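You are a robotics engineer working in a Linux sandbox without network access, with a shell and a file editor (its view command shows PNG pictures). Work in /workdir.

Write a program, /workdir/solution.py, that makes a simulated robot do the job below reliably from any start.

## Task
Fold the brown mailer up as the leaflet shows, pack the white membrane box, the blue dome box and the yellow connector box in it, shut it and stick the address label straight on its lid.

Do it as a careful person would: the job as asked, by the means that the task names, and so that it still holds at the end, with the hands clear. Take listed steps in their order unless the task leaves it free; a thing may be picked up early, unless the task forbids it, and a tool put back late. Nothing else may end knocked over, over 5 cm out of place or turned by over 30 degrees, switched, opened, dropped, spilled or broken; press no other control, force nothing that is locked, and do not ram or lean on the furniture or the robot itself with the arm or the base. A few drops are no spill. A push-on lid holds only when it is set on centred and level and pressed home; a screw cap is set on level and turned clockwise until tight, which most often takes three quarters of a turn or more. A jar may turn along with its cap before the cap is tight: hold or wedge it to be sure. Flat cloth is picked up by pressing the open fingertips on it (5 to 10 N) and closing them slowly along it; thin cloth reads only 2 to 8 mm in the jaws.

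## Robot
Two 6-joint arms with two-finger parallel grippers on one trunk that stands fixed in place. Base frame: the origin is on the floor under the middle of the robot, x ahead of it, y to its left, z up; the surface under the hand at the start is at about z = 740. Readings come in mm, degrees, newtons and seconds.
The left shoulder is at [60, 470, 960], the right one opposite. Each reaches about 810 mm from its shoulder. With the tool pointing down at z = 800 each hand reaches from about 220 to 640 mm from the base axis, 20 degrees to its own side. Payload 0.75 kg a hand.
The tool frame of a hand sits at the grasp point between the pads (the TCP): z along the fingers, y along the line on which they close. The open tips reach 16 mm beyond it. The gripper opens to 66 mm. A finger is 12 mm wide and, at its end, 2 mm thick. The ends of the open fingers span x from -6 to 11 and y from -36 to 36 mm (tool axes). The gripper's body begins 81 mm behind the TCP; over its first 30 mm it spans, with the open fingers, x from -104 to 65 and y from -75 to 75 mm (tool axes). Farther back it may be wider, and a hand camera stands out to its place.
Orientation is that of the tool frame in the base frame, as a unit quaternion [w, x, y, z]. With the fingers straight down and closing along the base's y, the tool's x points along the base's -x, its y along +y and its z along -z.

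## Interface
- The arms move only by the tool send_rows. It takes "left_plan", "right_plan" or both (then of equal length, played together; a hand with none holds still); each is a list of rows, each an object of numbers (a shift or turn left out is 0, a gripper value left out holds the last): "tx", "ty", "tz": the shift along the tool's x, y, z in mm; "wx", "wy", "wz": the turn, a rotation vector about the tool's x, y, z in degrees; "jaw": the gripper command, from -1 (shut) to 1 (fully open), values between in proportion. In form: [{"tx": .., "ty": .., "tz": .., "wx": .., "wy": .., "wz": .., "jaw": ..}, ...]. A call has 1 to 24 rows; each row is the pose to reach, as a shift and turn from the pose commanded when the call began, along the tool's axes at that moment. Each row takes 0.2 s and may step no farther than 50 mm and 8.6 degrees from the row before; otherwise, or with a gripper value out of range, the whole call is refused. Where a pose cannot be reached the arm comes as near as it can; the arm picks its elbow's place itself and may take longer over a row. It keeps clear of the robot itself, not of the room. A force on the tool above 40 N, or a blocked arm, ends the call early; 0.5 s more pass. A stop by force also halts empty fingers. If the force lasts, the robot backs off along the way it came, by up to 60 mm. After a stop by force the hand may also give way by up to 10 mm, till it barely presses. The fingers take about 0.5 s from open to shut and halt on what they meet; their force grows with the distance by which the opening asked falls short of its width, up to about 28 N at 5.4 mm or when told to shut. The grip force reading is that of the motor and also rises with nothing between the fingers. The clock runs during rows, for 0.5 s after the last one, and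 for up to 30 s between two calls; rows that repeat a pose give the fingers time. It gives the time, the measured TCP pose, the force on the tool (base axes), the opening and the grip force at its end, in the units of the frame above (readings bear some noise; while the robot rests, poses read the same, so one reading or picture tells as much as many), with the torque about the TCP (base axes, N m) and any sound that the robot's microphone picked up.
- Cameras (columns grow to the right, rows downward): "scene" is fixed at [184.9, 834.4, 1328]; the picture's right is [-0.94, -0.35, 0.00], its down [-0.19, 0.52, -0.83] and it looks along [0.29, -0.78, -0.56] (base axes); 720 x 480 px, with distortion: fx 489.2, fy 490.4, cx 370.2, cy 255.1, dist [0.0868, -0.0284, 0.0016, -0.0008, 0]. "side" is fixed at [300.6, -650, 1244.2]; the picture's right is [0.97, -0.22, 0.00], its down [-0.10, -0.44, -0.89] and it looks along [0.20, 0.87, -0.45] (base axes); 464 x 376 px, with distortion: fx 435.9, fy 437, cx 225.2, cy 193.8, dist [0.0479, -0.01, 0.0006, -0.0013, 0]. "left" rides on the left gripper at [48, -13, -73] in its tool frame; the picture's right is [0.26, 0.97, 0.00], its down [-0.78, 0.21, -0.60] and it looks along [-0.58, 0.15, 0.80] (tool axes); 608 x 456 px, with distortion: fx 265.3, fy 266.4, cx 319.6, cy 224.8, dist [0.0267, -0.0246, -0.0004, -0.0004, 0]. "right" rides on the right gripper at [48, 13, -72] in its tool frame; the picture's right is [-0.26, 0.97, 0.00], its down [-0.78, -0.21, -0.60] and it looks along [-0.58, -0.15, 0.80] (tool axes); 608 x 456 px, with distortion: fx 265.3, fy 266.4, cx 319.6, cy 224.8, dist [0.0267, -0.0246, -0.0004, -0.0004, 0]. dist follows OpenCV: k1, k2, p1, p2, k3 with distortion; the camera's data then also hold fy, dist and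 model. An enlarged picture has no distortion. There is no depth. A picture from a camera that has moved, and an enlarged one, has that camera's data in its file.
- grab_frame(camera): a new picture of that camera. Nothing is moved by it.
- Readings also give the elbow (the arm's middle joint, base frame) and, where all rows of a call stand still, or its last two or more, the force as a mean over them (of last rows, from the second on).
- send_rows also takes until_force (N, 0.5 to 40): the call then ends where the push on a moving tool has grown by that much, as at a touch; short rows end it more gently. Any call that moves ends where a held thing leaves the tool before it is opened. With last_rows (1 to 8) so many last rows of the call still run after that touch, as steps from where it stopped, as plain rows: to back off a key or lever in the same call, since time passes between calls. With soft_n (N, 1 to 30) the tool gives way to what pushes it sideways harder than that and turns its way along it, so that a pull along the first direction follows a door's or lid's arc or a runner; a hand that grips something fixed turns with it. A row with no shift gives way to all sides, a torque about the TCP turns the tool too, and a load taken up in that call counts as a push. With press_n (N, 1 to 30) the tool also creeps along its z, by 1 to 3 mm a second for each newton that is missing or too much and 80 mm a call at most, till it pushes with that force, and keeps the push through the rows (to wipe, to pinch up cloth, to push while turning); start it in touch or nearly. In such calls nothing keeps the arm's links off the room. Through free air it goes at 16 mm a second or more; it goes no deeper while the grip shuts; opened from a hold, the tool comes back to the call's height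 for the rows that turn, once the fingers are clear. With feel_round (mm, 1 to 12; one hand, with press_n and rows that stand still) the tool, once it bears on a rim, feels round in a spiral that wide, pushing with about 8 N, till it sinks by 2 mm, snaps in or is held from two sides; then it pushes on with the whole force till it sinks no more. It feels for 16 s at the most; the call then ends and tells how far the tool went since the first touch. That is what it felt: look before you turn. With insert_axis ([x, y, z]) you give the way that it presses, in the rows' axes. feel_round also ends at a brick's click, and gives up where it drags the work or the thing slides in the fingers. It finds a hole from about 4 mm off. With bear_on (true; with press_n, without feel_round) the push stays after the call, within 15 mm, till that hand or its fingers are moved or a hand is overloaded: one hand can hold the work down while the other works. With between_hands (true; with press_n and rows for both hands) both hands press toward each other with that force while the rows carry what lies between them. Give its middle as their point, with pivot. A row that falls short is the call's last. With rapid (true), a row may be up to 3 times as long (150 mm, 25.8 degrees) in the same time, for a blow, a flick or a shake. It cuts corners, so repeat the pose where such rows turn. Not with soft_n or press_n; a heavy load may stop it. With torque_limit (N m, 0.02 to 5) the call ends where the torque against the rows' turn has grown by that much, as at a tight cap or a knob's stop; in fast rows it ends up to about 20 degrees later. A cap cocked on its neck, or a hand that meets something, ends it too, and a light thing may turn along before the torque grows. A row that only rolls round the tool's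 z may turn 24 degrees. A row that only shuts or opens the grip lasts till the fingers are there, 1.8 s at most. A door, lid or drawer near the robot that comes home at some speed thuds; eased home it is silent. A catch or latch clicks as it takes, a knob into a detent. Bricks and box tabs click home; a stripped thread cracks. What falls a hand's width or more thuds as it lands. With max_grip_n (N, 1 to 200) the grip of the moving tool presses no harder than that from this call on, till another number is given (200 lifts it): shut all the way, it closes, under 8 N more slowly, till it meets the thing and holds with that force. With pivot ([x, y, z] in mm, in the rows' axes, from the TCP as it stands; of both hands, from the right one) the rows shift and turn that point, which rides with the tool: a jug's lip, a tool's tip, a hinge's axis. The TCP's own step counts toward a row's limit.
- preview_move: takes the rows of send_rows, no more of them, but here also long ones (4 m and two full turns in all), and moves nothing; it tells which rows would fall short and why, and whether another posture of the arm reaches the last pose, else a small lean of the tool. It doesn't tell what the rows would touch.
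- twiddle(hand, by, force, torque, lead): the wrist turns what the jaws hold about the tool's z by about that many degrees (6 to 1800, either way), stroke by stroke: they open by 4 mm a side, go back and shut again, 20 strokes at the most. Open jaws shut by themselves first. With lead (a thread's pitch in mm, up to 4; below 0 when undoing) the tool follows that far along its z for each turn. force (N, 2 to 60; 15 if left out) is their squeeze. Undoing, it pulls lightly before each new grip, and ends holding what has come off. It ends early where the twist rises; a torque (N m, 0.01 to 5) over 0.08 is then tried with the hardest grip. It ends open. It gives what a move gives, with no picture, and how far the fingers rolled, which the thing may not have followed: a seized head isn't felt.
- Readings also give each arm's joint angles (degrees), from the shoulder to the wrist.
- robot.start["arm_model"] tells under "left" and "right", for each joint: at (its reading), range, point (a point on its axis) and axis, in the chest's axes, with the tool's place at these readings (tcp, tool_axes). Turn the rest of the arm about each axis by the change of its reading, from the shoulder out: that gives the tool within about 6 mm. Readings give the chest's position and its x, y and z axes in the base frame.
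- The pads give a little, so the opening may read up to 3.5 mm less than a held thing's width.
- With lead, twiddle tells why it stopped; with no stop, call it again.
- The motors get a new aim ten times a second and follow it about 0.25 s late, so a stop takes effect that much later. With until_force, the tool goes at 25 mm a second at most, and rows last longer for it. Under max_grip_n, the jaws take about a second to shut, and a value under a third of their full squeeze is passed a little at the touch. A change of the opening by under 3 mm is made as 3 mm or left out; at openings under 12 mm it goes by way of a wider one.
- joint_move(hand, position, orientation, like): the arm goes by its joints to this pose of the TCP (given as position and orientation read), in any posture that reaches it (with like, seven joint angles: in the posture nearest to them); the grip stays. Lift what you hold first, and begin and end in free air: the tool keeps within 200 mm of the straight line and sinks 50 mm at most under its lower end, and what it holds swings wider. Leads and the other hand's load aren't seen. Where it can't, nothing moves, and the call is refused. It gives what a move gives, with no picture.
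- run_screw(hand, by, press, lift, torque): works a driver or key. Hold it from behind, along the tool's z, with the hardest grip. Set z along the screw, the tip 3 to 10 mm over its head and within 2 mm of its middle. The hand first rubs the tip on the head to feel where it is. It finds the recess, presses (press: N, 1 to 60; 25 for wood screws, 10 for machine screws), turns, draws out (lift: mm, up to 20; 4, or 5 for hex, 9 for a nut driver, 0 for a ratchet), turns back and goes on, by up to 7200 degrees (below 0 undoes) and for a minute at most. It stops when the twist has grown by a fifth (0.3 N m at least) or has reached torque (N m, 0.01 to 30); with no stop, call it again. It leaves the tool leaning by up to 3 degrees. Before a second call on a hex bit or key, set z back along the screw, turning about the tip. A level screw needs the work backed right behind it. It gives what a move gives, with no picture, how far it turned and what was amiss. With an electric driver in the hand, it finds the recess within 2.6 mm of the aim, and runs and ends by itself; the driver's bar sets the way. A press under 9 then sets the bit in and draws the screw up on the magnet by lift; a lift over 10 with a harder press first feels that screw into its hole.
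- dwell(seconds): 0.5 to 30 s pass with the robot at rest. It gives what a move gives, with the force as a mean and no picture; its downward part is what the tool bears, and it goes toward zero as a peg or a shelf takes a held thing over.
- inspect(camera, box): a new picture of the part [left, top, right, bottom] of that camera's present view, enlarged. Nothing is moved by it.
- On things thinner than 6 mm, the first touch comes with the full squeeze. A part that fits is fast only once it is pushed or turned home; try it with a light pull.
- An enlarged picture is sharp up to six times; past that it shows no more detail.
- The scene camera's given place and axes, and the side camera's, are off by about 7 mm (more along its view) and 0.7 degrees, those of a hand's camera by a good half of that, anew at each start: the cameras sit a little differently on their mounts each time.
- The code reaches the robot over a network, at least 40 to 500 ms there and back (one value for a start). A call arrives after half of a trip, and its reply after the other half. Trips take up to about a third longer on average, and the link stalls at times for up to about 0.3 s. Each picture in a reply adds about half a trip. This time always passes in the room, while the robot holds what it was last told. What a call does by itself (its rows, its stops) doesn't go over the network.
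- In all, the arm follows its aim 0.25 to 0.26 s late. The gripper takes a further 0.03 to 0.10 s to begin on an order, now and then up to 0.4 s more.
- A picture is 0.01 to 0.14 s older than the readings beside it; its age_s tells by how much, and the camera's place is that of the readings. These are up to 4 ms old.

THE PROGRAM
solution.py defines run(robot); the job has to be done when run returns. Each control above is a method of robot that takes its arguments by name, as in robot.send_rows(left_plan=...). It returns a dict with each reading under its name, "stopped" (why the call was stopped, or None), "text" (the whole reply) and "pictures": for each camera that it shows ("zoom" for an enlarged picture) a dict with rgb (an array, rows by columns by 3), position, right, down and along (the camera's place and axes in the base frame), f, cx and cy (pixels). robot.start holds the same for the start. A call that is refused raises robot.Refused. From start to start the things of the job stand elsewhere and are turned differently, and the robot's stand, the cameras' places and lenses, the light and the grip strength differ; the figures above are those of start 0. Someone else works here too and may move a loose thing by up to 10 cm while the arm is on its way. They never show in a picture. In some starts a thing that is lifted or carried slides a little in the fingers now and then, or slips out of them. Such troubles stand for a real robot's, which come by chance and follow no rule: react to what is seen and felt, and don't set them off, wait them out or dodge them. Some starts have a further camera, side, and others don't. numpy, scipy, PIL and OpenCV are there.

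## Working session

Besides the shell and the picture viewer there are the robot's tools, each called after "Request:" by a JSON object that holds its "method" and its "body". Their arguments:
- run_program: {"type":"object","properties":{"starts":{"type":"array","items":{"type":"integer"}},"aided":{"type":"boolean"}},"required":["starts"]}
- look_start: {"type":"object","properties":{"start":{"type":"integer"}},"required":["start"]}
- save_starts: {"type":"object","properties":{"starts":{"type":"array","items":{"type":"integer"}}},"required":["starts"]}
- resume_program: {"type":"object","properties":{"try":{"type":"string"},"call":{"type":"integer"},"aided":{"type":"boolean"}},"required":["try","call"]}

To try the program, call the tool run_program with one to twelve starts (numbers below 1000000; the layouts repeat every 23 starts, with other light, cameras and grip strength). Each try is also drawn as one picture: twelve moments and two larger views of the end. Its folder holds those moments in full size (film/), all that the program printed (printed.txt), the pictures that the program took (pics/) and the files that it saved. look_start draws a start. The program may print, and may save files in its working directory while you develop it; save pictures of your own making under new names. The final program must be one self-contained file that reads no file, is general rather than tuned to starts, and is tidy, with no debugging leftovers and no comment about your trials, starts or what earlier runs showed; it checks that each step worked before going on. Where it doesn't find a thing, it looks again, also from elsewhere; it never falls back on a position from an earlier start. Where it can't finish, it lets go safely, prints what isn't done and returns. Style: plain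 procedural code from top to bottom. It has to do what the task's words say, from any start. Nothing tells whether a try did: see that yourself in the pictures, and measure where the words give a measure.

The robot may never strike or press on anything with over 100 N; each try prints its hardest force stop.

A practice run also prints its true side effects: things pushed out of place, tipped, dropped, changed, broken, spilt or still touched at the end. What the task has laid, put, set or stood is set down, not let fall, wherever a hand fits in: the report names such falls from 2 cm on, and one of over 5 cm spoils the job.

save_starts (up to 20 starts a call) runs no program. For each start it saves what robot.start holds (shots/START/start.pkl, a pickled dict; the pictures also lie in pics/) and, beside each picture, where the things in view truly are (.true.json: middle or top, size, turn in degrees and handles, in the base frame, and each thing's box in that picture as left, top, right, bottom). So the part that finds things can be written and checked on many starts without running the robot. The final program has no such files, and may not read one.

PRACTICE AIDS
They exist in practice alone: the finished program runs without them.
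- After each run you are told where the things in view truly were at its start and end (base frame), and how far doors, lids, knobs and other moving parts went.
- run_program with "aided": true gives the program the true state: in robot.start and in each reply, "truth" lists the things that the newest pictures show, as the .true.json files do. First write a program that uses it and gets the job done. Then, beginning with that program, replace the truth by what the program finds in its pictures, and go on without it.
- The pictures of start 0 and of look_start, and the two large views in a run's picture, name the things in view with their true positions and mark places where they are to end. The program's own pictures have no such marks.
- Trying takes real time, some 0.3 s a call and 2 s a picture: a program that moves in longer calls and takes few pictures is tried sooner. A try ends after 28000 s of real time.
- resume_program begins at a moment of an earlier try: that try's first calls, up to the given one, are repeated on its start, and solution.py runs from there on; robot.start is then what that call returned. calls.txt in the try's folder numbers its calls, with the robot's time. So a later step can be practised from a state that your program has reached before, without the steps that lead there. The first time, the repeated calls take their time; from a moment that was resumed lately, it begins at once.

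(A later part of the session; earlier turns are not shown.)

```bash
cd /workdir; cat src/3_job.py | sed -n 1,520p
```

```text
# ---------------------------------------------------------------- small moves

X, Y, Z = np.eye(3)
SLACK = np.zeros(3)


def at(h, p, body, jaw, aside=0):
    """A hand's pose, given in the mailer's frame."""
    return S[MAILER] @ tool(h, p, body, jaw, aside)


def on(h, panel, angles, p, body, jaw=Z, aside=0):
    """A hand's pose, given from the middle of the card in the flat blank and folded along with a panel."""
    return S[MAILER] @ frames(angles)[panel] @ pose(1.5 * Z) @ tool(h, p, body, jaw, aside)


def spot(panel, angles, p):
    return apply(frames(angles)[panel], p + 1.5 * Z)


def force(x, y, z):
    return S[MAILER][:3, :3] @ (x, y, z)


def stay(h, rows=2, **how):
    step(h, [S['goal'][h]] * rows, **how)


def rise(h, height, **how):
    move(h, up(S['goal'][h], height), **how)


def bear(h, T, newtons, jaw=0):
    """Come down on a spot and bear on it."""
    swing(h, up(T, 70), up(T, 8), jaw=jaw, grip=200)
    move(h, T, speed=20)
    step(h, [tip(h)], push=-newtons * Z)


def lift_off(h):
    step(h, [up(S['goal'][h], z) for z in (2, 8)], push=SLACK)
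    rise(h, 62)


def leaning(p):
    """A pose of the left hand at p, leaning as little as its reach and the robot's trunk allow."""
    inward = unit((SHOULDER[LEFT] - p) * (1, 1, 0))
    poses = [tool(RIGHT, p, k * inward + (max(300 - p[0], 0) / 250, .15, 1), Y) for k in np.arange(0, .7, .05)]
    return next((T for T in poses if norm(reach(LEFT, T)) < 520), poses[-1])


def slide(start, end, newtons):
    """Bear on a thing and, if it is still there, draw it over the table."""
    path = [leaning(p) for p in np.linspace(start, end, 5)]
    bear(LEFT, path[0], newtons)
    if tip(LEFT)[2, 3] > start[2] - 8:
        move(LEFT, *path, speed=90, push=3.3 * unit(end - start) - newtons * Z)
    lift_off(LEFT)


def pinch(h, what):
    stay(h, 3, jaw=0, grip=200)
    if opening(h) < 1:
        raise Trouble(f'the {h} hand missed the {what}')


# ---------------------------------------------------------------- clearing the table

ROOM = flat(382, 175, 0)  # the middle of the room in which the blank is turned


def from_shoulder(p):
    return norm(p[..., :2] - SHOULDER[LEFT][:2], axis=-1)


def within_reach(p, margin=0):
    return (from_shoulder(p) < 572 - margin) & (p[..., 0] > 275 + margin)


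def grasp(T):
    """The left hand's pose on a box."""
    return pose(T[:3, 3] + 6 * Z, rot(z=wrap(heading(T[:, 0]) + 45, 180) - 45) @ rot(y=180))


def holds(name):
    return abs(opening(LEFT) - SHAPES[name]['width']) < 5


def approach(name):
    """Bring the left hand over a box and see it from there."""
    for _ in range(4):
        before = S[name]
        p = before[:3, 3]
        swing(LEFT, up(grasp(before), 85) if within_reach(p) else vantage(LEFT, p, 0, 60 * (p[0] > 350), 260), jaw=66)
        if not locate(name, [snap(LEFT)], TABLE, before):
            rise(LEFT, 150)
            find(name, TABLE)
        elif norm((S[name] - before)[:, 3]) < 15:
            return
    raise Trouble(f'the {name} does not stay in its place')


def clearance(name):
    """For each cell of the map, how far it is from all but this box and the bare table."""
    return distance_from(~S['bare'] + sum(footprint(other) for other in (MAILER, *BOXES) if other != name))


def footprint(name):
    mask = np.zeros(MAP.shape[:2], np.uint8)
    for F, panel in zip(frames(S['angles'], name).values(), SHAPES[name]['panels'].values()):
        outline = apply(S[name] @ F, [(x, y, 0) for x, y in panel[3]])[:, :2]
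        cv2.fillPoly(mask, [np.int32((outline - MAP[0, 0]) / CELL * 16)], 1, shift=4)
    return mask


def distance_from(mask):
    return CELL * cv2.distanceTransform(np.uint8(mask == 0), cv2.DIST_L2, 5)


def fetch(name):
    """Slide a box that lies too far off into reach, by the shortest free way."""
    start = S[name][:3, 3] + 16 * Z
    gap = clearance(name) - SHAPES[name]['length'] / 2 - 5
    ends = MAP[within_reach(MAP, 25) & ~within_reach(MAP, 50)]
    ways = start[:2] + np.linspace(.2, 1, 9)[:, None] * (ends - start[:2])[:, None]
    cost = norm(ends - start[:2], axis=1) + 10 * np.maximum(5 - sample(gap, (ways - MAP[0, 0]) / CELL, -99), 0).mean(1)
    slide(start, np.r_[ends[cost.argmin()], start[2]], 8)


def pick(name):
    for _ in range(5):
        approach(name)
        if not within_reach(S[name][:, 3]):
            fetch(name)
            S[name] = flat(*S['goal'][LEFT][:2, 3], heading(S[name][:, 0]))
            continue
        T, width = grasp(S[name]), SHAPES[name]['width']
        swing(LEFT, up(T, 60), up(T, 25), jaw=width + 16, grip=15)
        move(LEFT, T, speed=50)
        stay(LEFT, 5, jaw=width - 12)
        if holds(name):
            S['taken'][LEFT] = T
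            return
        stay(LEFT, jaw=width + 16)
        rise(LEFT, 85)
    raise Trouble(f'the {name} cannot be picked up')


def in_the_way(name):
    p = S[name][:3, 3]
    return footprint(name)[around(ROOM, 228)].any() or p[1] < ROOM[1, 3] + 100 or not within_reach(p, 7)


def park(name):
    """Put a box down at the side, within reach and clear of the folding."""
    pick(name)
    size = np.ones((SHAPES[name]['width'] // CELL, SHAPES[name]['length'] // CELL))
    gap = cv2.erode(np.minimum(clearance(name), distance_from(around(ROOM, 220))), size)
    cost = norm(MAP - (590, 400), axis=-1) + 50 * np.maximum(24 - gap, 0)
    cells = within_reach(MAP, 25) & (MAP[..., 1] < 490)
    place = flat(*MAP[cells][cost[cells].argmin()], 0)
    move(LEFT, up(S['goal'][LEFT], 28), up(grasp(place), 28), up(grasp(place), 8), up(grasp(place), .5), speed=150)
    arrived = holds(name)
    S['taken'].clear()
    stay(LEFT, jaw=SHAPES[name]['width'] + 16)
    rise(LEFT, 85, jaw=66)
    if not (arrived and locate(name, [snap(LEFT)], TABLE, place)):
        find(name, TABLE)


def take_stock():
    """Find the things, and the bare table between them."""
    views = calibrate()
    for name, z in ((LABEL, FEEDER), *((name, TABLE) for name in BOXES)):
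        if not locate(name, views, z):
            find(name, z)
    bare = cv2.medianBlur(chart(views, lambda view: tint(view, 'bare'), TABLE), 5) > -.2
    S['bare'] = bare | (distance_from(sum(footprint(name) for name in (MAILER, *BOXES))) < 24)


def watch():
    """Have the right hand's camera overlook the room."""
    swing(RIGHT, vantage(RIGHT, apply(ROOM, (25, 75, 0)), 20, 480, 330), jaw=66)


def clear_table():
    swing(RIGHT, overhead(RIGHT, 330, 310))
    for _ in range(8):
        names = list(filter(in_the_way, BOXES))
        if not names:
            return
        park(min(names, key=lambda name: from_shoulder(S[name][:, 3])))
    raise Trouble('the boxes are still in the way')


# ---------------------------------------------------------------- the flat blank

FEEDER = TABLE + 75
STATION = flat(345, 195, -90)
# A point on each edge panel's crease, the heading in which the panel lies from there, and its width.
EDGES = {'left inner': (-149, 20, 180, 46), 'right inner': (149, -20, 0, 46),
         'front': (-30, -48.5, -90, 49), 'tuck': (-25, 191, 90, 41.6)}


def astride(edge, inset, height, tilt, width, lean=0):
    """A pose with the jaws across a crease, the inner finger so far inside it and the hand tilted inward."""
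    x, y, outward, _ = edge
    s = -np.sign(lean) or np.sign(cos(heading(S[MAILER][:, 0]) + outward - 60))
    return S[MAILER] @ flat(x, y, outward, 0) @ tool(RIGHT, (-inset, 0, height + 5 * abs(lean)), (-sin(tilt), lean, cos(tilt)),
                                                    (s * cos(tilt), 0, s * sin(tilt)), -s * width / 2)


def middle_of(T):
    return (T @ PIVOT)[:3, 3]


def draw(goal):
    """Slide the blank until its middle lies at the goal."""
    for _ in range(5):
        middle = middle_of(S[MAILER])
        ahead = 70 * unit((SHOULDER[LEFT] - middle) * (1, 1, 0)) + 3 * Z
        swing(LEFT, up(leaning(middle + ahead), 120), jaw=66)
        look()
        middle = middle_of(S[MAILER])
        if norm(middle - goal) < 22:
            return
        slide(middle + ahead, goal + ahead, 14)
        S[MAILER] = pose(goal - middle) @ S[MAILER]
    raise Trouble('the blank does not follow the hand')


def prise(name, least=28):
    """Raise an edge panel off the table: one finger bears on the card inside the crease, the other squeezes its rim."""
    edge = EDGES[name]
    wide = edge[3]
    inset = min(62 - wide, 14)
    home = middle_of(S[MAILER])
    S['angles'].setdefault(name, 0)

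    def hand(height, tilt, width, slip=0):
        return astride(edge, inset + slip, height, tilt, width)

    for attempt in range(9):
        swing(LEFT, hand(70, 0, 66), jaw=66, grip=12 if 'inner' in name else 17)
        look({name: 0}, {name: 20}, {name: 40})
        angle = S['angles'][name]
        if angle > least:
            return
        if norm(middle_of(S[MAILER]) - home) > 45:
            draw(home)
        if norm((hand(70, 0, 66) - S['goal'][LEFT])[:, 3]) > 25:
            continue
        tilt = attempt % 3 - 2.5 if angle < 5 else 0
        move(LEFT, hand(50, tilt, 66), hand(10, tilt, 66))
        step(LEFT, [hand(z, tilt, 66) for z in (7, 4, 3.5)])
        stay(LEFT, 1, push=-18 * Z)
        step(LEFT, [hand(3.5, tilt, 65), hand(3.5, tilt, 64)], jaw=wide - 4 - angle / 2)
        arc = [hand(3.5 + 2 * sin(t), t, inset * cos(t) + np.sqrt(wide ** 2 - (inset * sin(t)) ** 2) - angle / 5, t / 10)
               for t in (14, 28, 42)]
        move(LEFT, *arc, turn=42, push=force(*-2 * toward(edge[2])) - 25 * Z)
        width = min(opening(LEFT) + 4, 66)
        step(LEFT, [hand(5, 38, width, 4), hand(5, 32, width, 4)], jaw=width, push=-5 * Z)
        move(LEFT, hand(3.5, -3, 66, 4), jaw=66, turn=30)  # a finger that is lifted aslant may hook the card
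        lift_off(LEFT)
    raise Trouble(f'the {name} panel does not come up')


def seize(name, edge, lean=0):
    """Close the left hand on a raised panel, which stands it up between the fingers."""
    for least in (28, 34, 37):
        if lean:
            look({name: 30})
        else:
            prise(name, least)
        swing(LEFT, astride(edge, 10, 70, -3, 64, lean), astride(edge, 10, 12, -3, 64, lean), jaw=64, grip=12)
        move(LEFT, astride(edge, 10, 3, 0, 64, lean), speed=25)
        stay(LEFT, push=-18 * Z)
        move(LEFT, astride(edge, 10, 3, 3, 40, lean), astride(edge, 10, 3, 3, 16, lean), jaw=16, speed=10)
        move(LEFT, astride(edge, 0, 6, 0, 0, lean), jaw=0, push=-2 * Z, speed=8, grip=200)
        if 1 < opening(LEFT) < 6 and norm((S['goal'][LEFT] - tip(LEFT))[:, 3]) < 12:
            S['angles'][name] = 88
            return
        stay(LEFT, jaw=64, push=SLACK)
        rise(LEFT, 70)
    raise Trouble(f'the {name} panel cannot be gripped')


def release(name):
    S['angles'][name] = 48
    move(LEFT, astride(EDGES[name], 6, 7, 0, 50), jaw=50, speed=20, push=SLACK)
    move(LEFT, astride(EDGES[name], 14, 70, 0, 66), jaw=66)
    look({name: 38})


def lay_ready():
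    """Turn the blank by its edge panels until its front faces the robot."""
    draw(apply(ROOM, (0, -20, 0)))
    watch()
    for _ in range(5):
        yaw = heading(S[MAILER][:, 0])
        if span(S[MAILER], STATION, 14, 7) < 1:
            return
        strokes = {name: np.clip(wrap(-48 - yaw) - 42, -5 - a, 132 - a) for name in EDGES
                   for a in [wrap(yaw + EDGES[name][2])] if 5 < a < 132}
        name = max(strokes, key=lambda name: abs(strokes[name]))
        seize(name, EDGES[name])
        turn = strokes[name] + wrap(yaw - heading(S[MAILER][:, 0]))
        start = S[MAILER] @ PIVOT
        end = pose(middle_of(STATION), rot(z=turn) @ start[:3, :3])
        move(LEFT, *[mix(start, end, f) @ inv(start) @ S['goal'][LEFT] for f in np.arange(1, 9) / 8], speed=120, push=SLACK)
        S[MAILER] = end @ inv(PIVOT)
        release(name)
    raise Trouble('the blank cannot be turned')


def raise_edges():
    for name in ('left inner', 'right inner'):
        if S['angles'].get(name, 0) < 35:
            prise(name, 32)
    if S['angles'].get('front', 0) < 38:
        seize('front', EDGES['front'])
        S[MAILER] = flat(352, 210, -90)
        move(LEFT, astride(EDGES['front'], 0, 6, 0, 0), speed=100)
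        release('front')


# ---------------------------------------------------------------- the long walls

def back_wall():
    """Lead the back wall over by the tuck flap and press it down so far that it springs back upright."""
    def lead(wall, lid=0, tuck=None):
        tuck = np.interp(wall, (0, 90, 150), (90, 8, -8)) if tuck is None else tuck
        return on(LEFT, 'tuck', {'back': wall, 'lid': lid, 'tuck': tuck}, (25, 195, 0), Y)

    def holder(*p):
        return at(RIGHT, p, (.4, -.31, 1), (-1, -.08, 0))

    def presser(wall, lid):
        return at(RIGHT, spot('lid', {'back': wall, 'lid': lid}, (25, 108, -3)), (.5, 0, 1), -X)

    seize('tuck', EDGES['tuck'])
    S[MAILER] = flat(350, 135, -90)
    move(LEFT, astride(EDGES['tuck'], 0, 6, 0, 0), speed=120)
    look()
    swing(RIGHT, holder(150, -25, 130))
    bear(RIGHT, holder(76, -26, 3), 18)
    for part in ((10, 25), (40, 55, 70), (85, 100), (110, 117)):
        move(LEFT, *map(lead, part), speed=70, push=force(0, -2 * sin(part[-1]), 2 * cos(part[-1]) - 2))
    play({LEFT: [lead(117)], RIGHT: [up(S['goal'][RIGHT], z) for z in (2, 8)]}, {}, {LEFT: -3 * Z, RIGHT: SLACK})
    move(RIGHT, holder(140, -30, 50), holder(200, -25, 110))
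    S[MAILER] = mix(S[MAILER], flat(418, 100, -90), .4)
    move(LEFT, lead(128), lead(135), speed=70)
    S[MAILER] = flat(418, 100, -90)
    S['angles'].update(back=138, lid=26, tuck=-20)
    move(LEFT, lead(135, 10, -10), lead(138, 26, -20), speed=70)
    look()

    swing(RIGHT, at(RIGHT, (150, 40, 130), (.42, 0, 1), -X))
    move(RIGHT, up(presser(138, 26), 60), up(presser(138, 26), 8))
    for wall, lid, newtons in ((141, 22, 12), (146, 17, 20), (150, 12, 21), (152, 10, 19), (152, 10, 16)):
        T = presser(wall, lid)
        if wall > 141:  # the ears, which meet the side flaps, yield slowly
            T[2, 3] = max(T[2, 3], tip(RIGHT)[2, 3] - 3.5)
        play({RIGHT: [mix(S['goal'][RIGHT], T, f) for f in (.3, .6, .8, 1, 1)], LEFT: [lead(wall, lid, 144 - wall - lid)]},
             {}, {RIGHT: force(0, -newtons / 10, -newtons), LEFT: SLACK})
    wait(2)
    S['angles'].update({'back': 135, 'lid': 0, 'tuck': 0, 'left back ear': -35, 'right back ear': -35})
    play({RIGHT: line(RIGHT, [presser(150, 0), presser(138, 0), up(presser(138, 0), 10)], 25),
          LEFT: line(LEFT, [lead(150, 0, -10), lead(140, 0, -8), lead(135, 0, -6)], 45)}, {}, {RIGHT: SLACK, LEFT: -Z})
    move(RIGHT, up(presser(135, 0), 60), at(RIGHT, (200, 30, 130), (.42, 0, 1), -X))
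    S['angles'].update(back=92, tuck=20)
    move(LEFT, lead(120), lead(108), lead(96), speed=100, push=SLACK)
    stay(LEFT, jaw=40)
    move(LEFT, back(lead(96), 60), at(LEFT, (120, -40, 240), (.1, -.1, 1), -Y))
    look({'back': 80, 'tuck': 30})
    if S['angles']['back'] < 78:
        raise Trouble('the back wall springs back')


def front_hold(h, height, tilt=-8):
    return astride((-55 if h == LEFT else 45, -48.5, -90, 49), 0, height, tilt, 0, .25 * SIDE[h])


def let_go(h):
    S['holder'] = None
    stay(h, 1, push=SLACK)
    step(h, [up(S['goal'][h], z) for z in (4, 8)], jaw=30)
    rise(h, 100)


def peer(h):
    swing(h, at(h, (210, -20, 150), (.8, 0, 1), -X), jaw=66)


def front_wall():
    """Stand the front wall up and hold the mailer down by it."""
    edge = (-55, -48.5, -90, 49)
    swing(LEFT, astride(edge, 10, 150, -3, 64, -.25), jaw=64)
    seize('front', edge, -.25)
    S[MAILER] = flat(364, 132, -90)
    move(LEFT, front_hold(LEFT, 6), speed=100)
    move(LEFT, front_hold(LEFT, 5), push=-15 * Z)
    S['holder'] = LEFT
    peer(RIGHT)
    look({'front': 80})


def change_hands():
    """Pass the front wall to the right hand."""
    swing(RIGHT, front_hold(RIGHT, 150), jaw=66)
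    look()
    move(RIGHT, front_hold(RIGHT, 70), jaw=40)
    move(RIGHT, front_hold(RIGHT, 6), speed=120)
    pinch(RIGHT, 'front wall')
    let_go(LEFT)
    move(LEFT, at(LEFT, (170, -60, 150), (.2, -.1, 1), Y))
    S[MAILER] = flat(380, 40, -79)
    move(RIGHT, front_hold(RIGHT, 6), speed=100)
    move(RIGHT, front_hold(RIGHT, 5), push=-15 * Z)
    S['holder'] = RIGHT
    peer(LEFT)
    look()


def steady_for(h):
    """Have the other hand hold the front wall while this one works on its side."""
    if not S['holder']:
        swing(RIGHT, at(RIGHT, (200, 30, 130), (.42, 0, 1), -X))
        front_wall()
    if S['holder'] == h:
        change_hands()


# ---------------------------------------------------------------- the sides

def fold_ear(h, wall):
    """Sweep an ear inward, with shut fingers, almost flat against its wall."""
    s, name = (1 if wall == 'back' else -1), f'{h} {wall} ear'
    start = int(np.clip(S['angles'].get(name, 0), -45, 40))

    def hand(p, k=0):
        if wall == 'front':
            return at(h, p, (.15, -.05 - .2 * k, 1), X)
        return at(h, p, (.82 + k * (.14 if h == LEFT else -.25), .05 - .44 * k, 1), toward(160 + 30 * min(k, 1)))

    def folded(angle):
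        return {wall: 84 + 2 * s, f'right {wall} ear': angle, name: angle}

    def behind(angle):
        p = spot(f'right {wall} ear', folded(angle), (122, s * 70, -7))
        p += np.interp(angle, (-40, 20), (1, 0)) * np.array((3, 13 * s, 0))
        return hand(p, np.interp(angle, (0, 80, 110, 168), (0, 1, 1, 1.3)))

    def push(angle):
        return force(*1.3 * frames(folded(angle))[name][:3, 2])

    y = s * max(62 - 44 * sin(start), 76)
    move(h, hand((150, y, 80)), hand((135, y, 20)), behind(min(start, 0) - 8), jaw=0, speed=120)
    S['angles'][name] = 90
    move(h, *map(behind, range(start, 61, 20)), push=push(60), speed=60)
    move(h, *map(behind, (80, 100, 120, 149 + 19 * s)), push=push(130), speed=60)
    wait(2.5)
    move(h, behind(110), up(behind(95), 45), push=SLACK)


def fold_ears(h):
    steady_for(h)
    for wall, body, jaw in (('back', (.7, 0, 1), -X), ('front', (.25, -.1, 1), X)):
        name = f'{h} {wall} ear'
        for _ in range(4):
            before = S['angles'].get(name, 0)
            if before > 62:
                break
            swing(h, at(h, (170, -20, 110), body, jaw), jaw=0)
            fold_ear(h, wall)
            move(h, at(h, (170, -10, 110), body, jaw))
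            stay(h, jaw=66)
            look({name: before}, {name: 55})
        else:
            raise Trouble(f'the {name} does not stay in')


def crease_side(h):
    """Break the creases of a side wall, the one at its top most of all."""
    def hand(outer, top, inner, out, off=0):
        angles = {f'{h} outer': outer, f'{h} top': top, f'{h} inner': inner}
        return on(h, f'{h} inner', angles, (149 + out, -8, off), (1, -.2, 0), -Z)

    steady_for(h)
    inward, deep = force(-SIDE[h], 0, 0), -10.5 - SIDE[h]
    T = at(h, (203, -8, 4), (.2, -.2, 1), X, 33)
    swing(h, up(T, 90), jaw=66, grip=200)
    move(h, T)
    move(h, hand(0, 0, 82, 10), jaw=0, speed=18)
    if opening(h) < 1:
        raise Trouble(f'the {h} hand missed the side flap')
    move(h, hand(20, 0, 65, 12), hand(45, 0, 42, 12), hand(70, 0, 18, 12), hand(86, 0, 0, 12), speed=50, push=1.5 * inward)
    move(h, hand(76, 0, 0, 12, -34), jaw=50, push=SLACK, speed=60)
    move(h, hand(76, 0, 0, deep, -34), speed=50)
    move(h, hand(76, 0, 0, deep, -10), hand(80, 0, 0, deep), jaw=14, speed=40, push=inward)
    pinch(h, 'side wall')
    move(h, hand(72, 15, 0, -9.8), hand(60, 30, 0, -8.8), hand(40, 56, 0, -6.8), speed=50, push=-2 * inward - 2 * Z)
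    move(h, hand(25, 74, 0, -5.8), hand(12, 88, 0, -4.8), hand(4, 97, 0, -3.8), speed=50, push=-3 * Z)
    wait(3)
    move(h, hand(30, 68, 0, -4), hand(55, 42, 0, -4), hand(86, 12, 0, -4), speed=70, push=1.5 * inward)
    wait(2)
    S['angles'].update({f'{h} outer': 48, f'{h} top': 40, f'{h} inner': 15})
    move(h, hand(70, 22, 0, -4), hand(48, 40, 0, -4), push=SLACK, speed=80)
    move(h, hand(48, 40, 0, 2, 3), jaw=40, speed=20)
    move(h, hand(48, 40, 0, 70, 3))


def right_walls():
    """Nudge the back wall upright by its lid, and turn the front wall upright."""
    def hand(*p):
        return at(LEFT, p, (.4, -.2, 1), X)

    def behind(angle):
        return hand(*spot('back', {'back': angle}, (65, 220, -7)))
```

```bash
cd /workdir; cat src/3_job.py | sed -n 520,1100p
```

```text
    swing(LEFT, hand(130, 0, 215), jaw=0)
    move(LEFT, hand(120, 115, 215), hand(65, 115, 205), behind(70))
    move(LEFT, behind(78), behind(85), behind(91), speed=120)
    move(LEFT, hand(65, 70, 215), hand(150, 0, 215))
    move(RIGHT, pose(S['goal'][RIGHT][:3, 3], front_hold(RIGHT, 5, 1)[:3, :3]))
    S['angles'].update(back=89, front=89)


def lock_side(h):
    """Roll a side wall over the ears between the open fingers, then squeeze it and push its tab home."""
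    def fork(outer, inner, k=1):
        d = np.subtract(outer, inner)
        middle = np.add(outer, inner) / 2
        return at(h, (middle[0], -8 * k, middle[1]), (-d[1] / norm(d), -.08 - .16 * k, d[0] / norm(d)), (d[0], 0, d[1]))

    def squeeze(height, width=10):
        return fork((95, height), (95 - width, height))

    creases, clicks = [f'{h} {name}' for name in ('outer', 'top', 'inner')], S['clicks']
    for _ in range(3):
        swing(h, fork((183, 122), (173, 125), 0), jaw=10, grip=200)
        look()
        move(h, fork((183, 52), (173, 55), 0), fork((148, 52), (138, 55), 0), speed=100)
        for outer, inner, k in (((148, 32), (102, 53), 0), ((118, 36), (72, 58), 0), ((96, 38), (58, 54), .2),
                                ((96, 35), (63, 46), .6), ((96, 33), (70, 38), 1), ((96, 33), (77, 35), 1)):
            move(h, fork(outer, inner, k), jaw=norm(np.subtract(outer, inner)), push=force(-SIDE[h], 0, 0), speed=30, turn=25)
        move(h, squeeze(19, 27), jaw=27, speed=25)
        step(h, [squeeze(20, 22), squeeze(22, 17), squeeze(24, 13), squeeze(25), squeeze(26)], jaw=9, push=SLACK)
        stay(h, 3, jaw=0)
        step(h, [squeeze(z) for z in (26, 24, 22)], jaw=0, push=-24 * Z)
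        step(h, [squeeze(z) for z in (21, 19.5, 18)], jaw=0, push=-27 * Z)
        step(h, [tip(h)] * 2, jaw=0, push=SLACK)
        stay(h, 1, jaw=40)
        S['angles'].update(dict.fromkeys(creases, 90))
        rise(h, 100, jaw=66)
        look(dict(zip(creases, (55, 50, 60))))
        upright = S['angles'][f'{h} outer'] > 78
        if upright and S['clicks'] == clicks:  # the tab rests on the rim of its slot
            bear(h, at(h, (86, -8, 54), (0, -.4, 1), -Y), 28)
            wait(1)
            lift_off(h)
            move(h, at(h, (170, -20, 130), (0, -.4, 1), -Y))
        if upright and S['clicks'] > clicks:
            return
    raise Trouble(f'the {h} side wall does not lock')


def clamp(h, y=-28):
    """Hold the mailer down by a locked side wall."""
    if S['holder'] == h:
        return
    swing(h, at(h, (100, y - 5, 125), (0, -.35, 1), X), jaw=36, grip=200)
    look()
    T = at(h, (90, y, 36), (0, -.35, 1), X)
    move(h, up(T, 45), T, speed=120)
    pinch(h, 'side wall')
    stay(h, push=-15 * Z)
    S['holder'] = h


def unclamp(h):
    S['holder'] = None
    stay(h, 1, push=SLACK)
    stay(h, jaw=36)
    rise(h, 80)


def bring(h, x, y, yaw=-90):
    """Move the clamped mailer to where the other hand can work on it."""
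    stay(h, 1, push=SLACK)
    T, S[MAILER] = flat(x, y, yaw) @ inv(S[MAILER]) @ S['goal'][h], flat(x, y, yaw)
    move(h, T, speed=80)
    stay(h, 1, push=-15 * Z)


def left_side():
    steady_for(LEFT)
    right_walls()
    lock_side(LEFT)
    let_go(RIGHT)


def right_side():
    swing(RIGHT, at(RIGHT, (170, -20, 150), (.2, -.1, 1), X))
    clamp(LEFT, -20)
    bring(LEFT, 366, 103)
    lock_side(RIGHT)


# ---------------------------------------------------------------- the lid

def beside(h):
    return at(h, (150, 0, 170), (.2, 0, 1), -Y)


def fold_wing(h):
    """Twist a wing of the lid inward, then crimp it flat on the lid so that it springs back square."""
    name = f'{h} wing'

    def held(angle):
        return on(h, name, {**lid, name: angle}, (107, 155, 0), (.27, 1, 0))

    def crimp(x, inside, outside=12):
        return on(h, 'lid', lid, (x, 156, (inside - outside) / 2), (1, 1, 0))

    S['angles'].setdefault(name, 0)
    for _ in range(4):
        swing(h, at(h, (70, -30, 180), (.2, -.15, 1), X), jaw=36)
        look({name: 0}, {name: 55})
        lid, angle = {key: S['angles'][key] for key in ('back', 'lid')}, S['angles'][name]
        if angle > 75:
            return
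        swing(h, beside(h))
        if angle < 45:
            swing(h, back(held(angle), 50))
            move(h, held(angle), speed=100)
            stay(h, 3, jaw=0)
            move(h, *map(held, np.linspace(angle, 105, 5)[1:]))
            wait(2)
            move(h, held(80), held(58))
            stay(h, jaw=24)
            move(h, back(held(58), 45))
        S['angles'][name] = 91
        swing(h, back(crimp(125, 23), 30), jaw=35)
        move(h, crimp(125, 23))
        for x, inside, outside in ((85, 23, 12), (68, 21, 12), (60, 14, 8)):
            move(h, crimp(x, inside, outside), jaw=inside + outside, speed=40, push=force(-SIDE[h], 0, 0))
        step(h, [crimp(60, 5, 2)] * 4, jaw=4, push=SLACK)
        move(h, crimp(70, 23), jaw=35, speed=30)
        move(h, back(crimp(110, 23), 30))
    raise Trouble(f'the {name} does not stay folded')


def right_wing():
    clamp(LEFT, -20)
    fold_wing(RIGHT)
    swing(RIGHT, at(RIGHT, (130, -40, 150), (0, -.35, 1), X))
    unclamp(LEFT)


def left_wing():
    swing(LEFT, at(LEFT, (150, -20, 170), (.2, -.15, 1), X))
    clamp(RIGHT)
    bring(RIGHT, 368, 60)
    fold_wing(LEFT)


def fold_tuck():
    """Fold the tuck flap forward while leaning the lid back, out of the way of the packing."""
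    def held(lid, tuck, out=14):
        return on(LEFT, 'tuck', {'back': wall, 'lid': lid, 'tuck': tuck}, (40, 191 + out, 0), (.2, 1, 0))

    swing(LEFT, up(beside(LEFT), 70), jaw=44)
    clamp(RIGHT)
    bring(RIGHT, 367, 110)
    for _ in range(3):
        look({'lid': 0, 'tuck': 15})
        wall, lid, tuck = (S['angles'][name] for name in ('back', 'lid', 'tuck'))
        if lid < -25 and tuck > 45:
            unclamp(RIGHT)
            move(RIGHT, at(RIGHT, (220, -40, 150), (0, -.35, 1), X))
            return
        move(LEFT, held(lid, tuck / 2, 65), jaw=44)
        move(LEFT, held(lid, tuck / 2), speed=100)
        stay(LEFT, 3, jaw=0)
        S['angles'].update(lid=-36, tuck=60)
        move(LEFT, held(-14, 25), held(-30, 50), turn=40, speed=60, push=force(0, 1.5, -2))
        move(LEFT, held(-48, 80), held(-66, 110), turn=40, speed=60)
        wait(4)
        move(LEFT, held(-50, 85), held(-36, 60), push=SLACK)
        stay(LEFT, jaw=30)
        move(LEFT, held(-36, 60, 70), up(beside(LEFT), 70))
    raise Trouble('the tuck flap does not stay folded')


def place_of(name):
    """Where a thing lies in the mailer's frame, seen from above."""
    return (inv(S[MAILER]) @ S[name])[:2, 3]


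def carry_in(name, x, y, z):
    """Pick a box up and set it down at its place in the mailer."""
    def hand(x, y, z):
        return at(LEFT, (-x, y, z), Z, -Y if name == WHITE else X)

    pick(name)
    rise(LEFT, 28)
    swing(LEFT, hand(-190, -10, 36))
    look()
    if holds(name):
        move(LEFT, hand(-180, -8, 80), hand(x, -8, 80), hand(x, y, 68), speed=150)
    if holds(name):
        move(LEFT, hand(x, y, max(z + 6.5, 14)), speed=50)  # the fingers fit no lower between the walls
        stay(LEFT, 3, jaw=SHAPES[name]['width'] + 7)
        move(LEFT, hand(x, y, 68), hand(x, -10, 85), speed=120)
    S['taken'].clear()


def shove(name, x, z):
    """Push a box that has fallen short off the left wall and on to its place."""
    def hand(x, z):
        return at(LEFT, (-x, -8, z), (-.35, -.15, 1), X)

    end = x - SHAPES[name]['length' if name == WHITE else 'width'] / 2 - 3
    swing(LEFT, hand(-160, 130))
    look()
    move(LEFT, hand(-160, 56), jaw=0)
    move(LEFT, hand(-70, 56), hand(-81, 56), hand(-81, z + 6), hand(end, z + 6), speed=50)
    rise(LEFT, 80 - z)


def outside(name):
    return (abs(place_of(name)) > (100, 55)).any()


def pack(name, x, y, z):
    on_table = outside(name)
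    for _ in range(5):
        if on_table:
            carry_in(name, x, y, z)
        else:
            shove(name, x, z)
        swing(LEFT, at(LEFT, (80, -20, 120), (.1, -.1, 1), -Y), jaw=66)
        if locate(name, [snap(LEFT)], TABLE + z, S[MAILER]) and (abs(place_of(name) - (x, y)) < (10, 24)).all():
            return
        on_table = locate(name, survey(), TABLE) and outside(name)
    raise Trouble(f'the {name} does not get into the mailer')


def tuck_in():
    """Bend the tuck flap in between the fingers and carry the lid forward until the flap is behind the front wall.

    The flap is bent no farther than need be: its spring is what keeps the lid shut.
    """
    def crimp(y, inside, outside, tilt):
        return on(LEFT, 'lid', lid, (35, y, inside), (.2, 1, tilt), Z, (inside + outside) / 2)

    def ridge(angle):
        angles = {'back': 90, 'lid': angle, 'tuck': 118}
        a = spot('lid', angles, (33, 191 - np.interp(angle, (-30, 40), (16, 28)), -1.5))
        d = spot('tuck', angles, (33, 217, -1.5)) - a
        return at(LEFT, a + d / 2, (.2, unit(d)[2], -unit(d)[1]), d), norm(d)

    swing(LEFT, up(beside(LEFT), 60), grip=200)
    clamp(RIGHT)
    bring(RIGHT, 364, 100, -79)
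    look()
    lid = {name: S['angles'][name] for name in ('back', 'lid')}
    move(LEFT, back(crimp(228, 8, 28, .55), 25), crimp(228, 8, 28, .55), jaw=36)
    for y, inside, outside, tilt in ((211, 20, 18, .45), (194, 25, 18, .3), (179, 25, 16, .2)):
        move(LEFT, crimp(y, inside, outside, tilt), jaw=inside + outside, speed=40, push=force(0, -1, -2))
    for angle in (-20, 0):
        T, width = ridge(angle)
        move(LEFT, T, jaw=width, speed=30, push=-4 * Z)
    unclamp(RIGHT)
    move(RIGHT, at(RIGHT, (190, -40, 150), (0, -.35, 1), X))
    S['angles'].update(lid=75, tuck=95)
    for part in ((15, 30), (45, 58), (66, 72)):
        move(LEFT, *[ridge(angle)[0] for angle in part], speed=40, turn=35, push=-2 * Z)
    move(LEFT, on_lid(74, 25, 33), jaw=33, speed=30, turn=30)
    move(LEFT, on_lid(77, 8), jaw=36, speed=30, turn=30)


def on_lid(angle, tilt=0, width=36):
    p = spot('lid', {'back': 90, 'lid': angle}, (30, 163, -1.5))
    return at(LEFT, p, (.1, -sin(tilt), cos(tilt)), -Y, -width / 2)


def check_lid():
    swing(LEFT, at(LEFT, (220, 0, 90), (.4, 0, 1), -Y), jaw=66)
    look({'lid': 55}, {'lid': 75})
    if S['angles']['lid'] < 82:
        raise Trouble('the lid springs open')


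def shut():
    if S['angles']['lid'] < 10:
        tuck_in()
    elif S['angles']['lid'] > 64:
        swing(LEFT, up(on_lid(70), 60), on_lid(70), jaw=36)
    else:
        raise Trouble('the tuck flap has missed the front wall')
    move(LEFT, on_lid(82), on_lid(91), speed=30, turn=30)
    stay(LEFT, 3, push=-18 * Z)
    S['angles'].update(lid=90, tuck=90)
    wait(3)
    lift_off(LEFT)
    check_lid()


# ---------------------------------------------------------------- the label

def nip(slope, skew):
    """The right hand's pose on the free corner of a label."""
    return pose((29.5 - slope / 10, -13.5, .3), rot(y=-slope)) @ tool(RIGHT, np.zeros(3), toward(skew), Z)


def reach_for_label():
    """Bring the right hand over the label at a slant that its wrist allows; give the way to peel it, and the skew."""
    slants = [(24, -15), (34, -15), (45, -15), (56, -15), (56, 8), (60, 20)]  # ever farther from the robot's trunk
    if S[LABEL][0, 3] > 380 and heading(S[LABEL][:, 0]) > -108:
        slants = [(48, -30), (56, -15)] + slants  # clear of the shelf beside the table
    swing(RIGHT, overhead(RIGHT), jaw=28, grip=200)
    for slope, skew in slants:
        start = 20 * toward(1.6 * skew)
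        way = [S[LABEL] @ pose(p) @ nip(slope, skew)
               for p in (start + 70 * Z, start + slope / 4 * Z, (0, 0, 0), (-3, -4, 15), (-10, -10, 55))]
        if all(abs(q[3]) < 160 and q[4] > 12 for q in [inverse(RIGHT, T) for T in way]):
            swing(RIGHT, up(way[0], 20))
            if possible(RIGHT, [pose((-6, 0, -5)) @ T for T in way]):
                return way, skew
    raise Trouble('the label is out of reach')


def take_label():
    """Peel the label off its feeder, and give the hand's pose in the label's frame."""
    swing(RIGHT, overhead(RIGHT), jaw=66)
    swing(RIGHT, vantage(RIGHT, S[LABEL][:3, 3], 0, 60, 190))
    if not locate(LABEL, [snap(RIGHT)], FEEDER, S[LABEL]):
        find(LABEL, FEEDER)
    (above, before, there, lifted, free), skew = reach_for_label()
    move(RIGHT, above, before)
    move(RIGHT, there, speed=40)
    step(RIGHT, [up(there, z) for z in (1, 2, 4, 4)], jaw=0)
    S['taken'][RIGHT] = up(there, 4)
    move(RIGHT, lifted, speed=20)
    move(RIGHT, free, speed=30)
    rise(RIGHT, 40)
    return pose(-2.5 * X) @ nip(0, skew)


def on_label(x, y):
    return at(LEFT, (-22 - x, y, 52), Z, -X)


def lay_label():
    """Set the label's far end on the lid, lower the rest, and hold it down while the right hand lets go."""
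    def holder(slope, z=0):
        return S[MAILER] @ pose((22 - 38, 0, 51 + z), rot(y=-slope)) @ pose((38, 0, 0)) @ grip

    grip = take_label()
    swing(RIGHT, holder(24, 85))
    swing(LEFT, at(LEFT, (90, 0, 150), (.45, 0, 1), -X), jaw=66)
    look()
    move(RIGHT, holder(24, 24))
    found = fit([snap(LEFT)], LABEL, tip(RIGHT) @ inv(grip), {}, (8, 8, 2, 4, 6, 15), {}, (30, 20, 12, 6, 4, 3))
    if found['share'] < .6:
        raise Trouble('the label is not in the hand')
    grip = inv(found['pose']) @ tip(RIGHT)
    move(RIGHT, holder(28, 10), speed=40, turn=30)
    move(RIGHT, *[pose(holder(slope)[:3, 3], holder(28)[:3, :3]) for slope in (28, 20, 12, 5)], speed=20)
    bear(LEFT, on_label(-22, 0), 14, 16)
    S['taken'].clear()
    T, away = up(S['goal'][RIGHT], 4), S['goal'][RIGHT][:3, 2] * (-1, -1, 0)
    move(RIGHT, T, jaw=12, speed=10)
    move(RIGHT, pose(28 * away + 3 * Z) @ T, speed=20)
    move(RIGHT, pose(100 * away + 50 * Z) @ T)
    lift_off(LEFT)


def press_label():
    """Press the label's corners down, and see that it lies straight and the lid is still shut."""
    for y in (12, -12):
        bear(LEFT, on_label(0, y), 13, 52)
        lift_off(LEFT)
    check_lid()
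    if not (locate(LABEL, [snap(LEFT)], TABLE + 51, S[MAILER]) and (abs(place_of(LABEL)) < (44, 24)).all()):
        raise Trouble('the label is not on the lid')
    if abs(wrap(heading(S[LABEL][:, 0]) - heading(S[MAILER][:, 0]), 180)) > 5:
        raise Trouble('the label is askew')


# ---------------------------------------------------------------- the job

STEPS = [('find the things', take_stock),
         ('make room', clear_table),
         ('lay the blank ready', lay_ready),
         ('raise its edges', raise_edges),
         ('fold the back wall up', back_wall),
         ('fold the front wall up and the right ears in', fold_ears, RIGHT),
         ('crease the right side', crease_side, RIGHT),
         ('fold the left ears in', fold_ears, LEFT),
         ('crease the left side', crease_side, LEFT),
         ('lock the left side', left_side),
         ('lock the right side', right_side),
         ('fold the right wing', right_wing),
         ('fold the left wing', left_wing),
         ('fold the tuck flap', fold_tuck),
         ('pack the white box', pack, WHITE, -18, 0, 3),
         ('pack the blue box', pack, BLUE, 11, 7, 19),
         ('pack the yellow box', pack, YELLOW, -41, 6, 19),
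         ('shut the lid', shut),
         ('lay the label on the lid', lay_label),
         ('press it on', press_label)]


def begin(robot):
    S.clear()
    S.update(robot=robot, reply=robot.start, adrift=set(HANDS), command={}, grey={}, angles={},
             holder=None, taken={}, clicks=0)
    for key, size in (('offset', 6), ('mount', 6), ('bloom', 1), ('way', 6), ('push', 3)):
        S[key] = {h: np.zeros(size) for h in HANDS}
    S['goal'] = {h: tip(h) for h in HANDS}
    S['camera'] = {h: inv(tip(h)) @ stated(robot.start['pictures'][h]) for h in HANDS}


def stand_clear():
    """Put back what is carried, let go of the mailer and lift both hands away."""
    for h in sorted(HANDS, key=lambda h: h == S['holder']):
        with suppress(Trouble):
            if h in S['taken']:
                rise(h, max(S['taken'][h][2, 3] + 90 - S['goal'][h][2, 3], 0))
                swing(h, up(S['taken'][h], 90))
                move(h, S['taken'][h], speed=60)
        with suppress(Trouble):
            stay(h, 1, push=SLACK)
            move(h, back(S['goal'][h], 5), jaw=opening(h) + 20, speed=10, grip=200)
            move(h, back(S['goal'][h], 50), speed=100)
            rise(h, max(TABLE + 230 - S['goal'][h][2, 3], 0))
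        with suppress(Trouble):
            swing(h, overhead(h, 330, 330), jaw=66)
    S.update(holder=None, taken={})


def carry_out(do, arguments):
    """Do a step, starting it afresh after trouble; give the trouble that remains, if any."""
    for attempt in range(3):
        try:
            if attempt and do is not take_stock:
                look_afresh()
            return do(*arguments)
        except Trouble as error:
            trouble = error
            stand_clear()
    return trouble


def run(robot):
    begin(robot)
    for number, (_, do, *arguments) in enumerate(STEPS):
        trouble = carry_out(do, arguments)
        if trouble:
            print(f'Gave up: {trouble}. Not done:', ', '.join(what for what, *_ in STEPS[number:]))
            return
    stand_clear()
```

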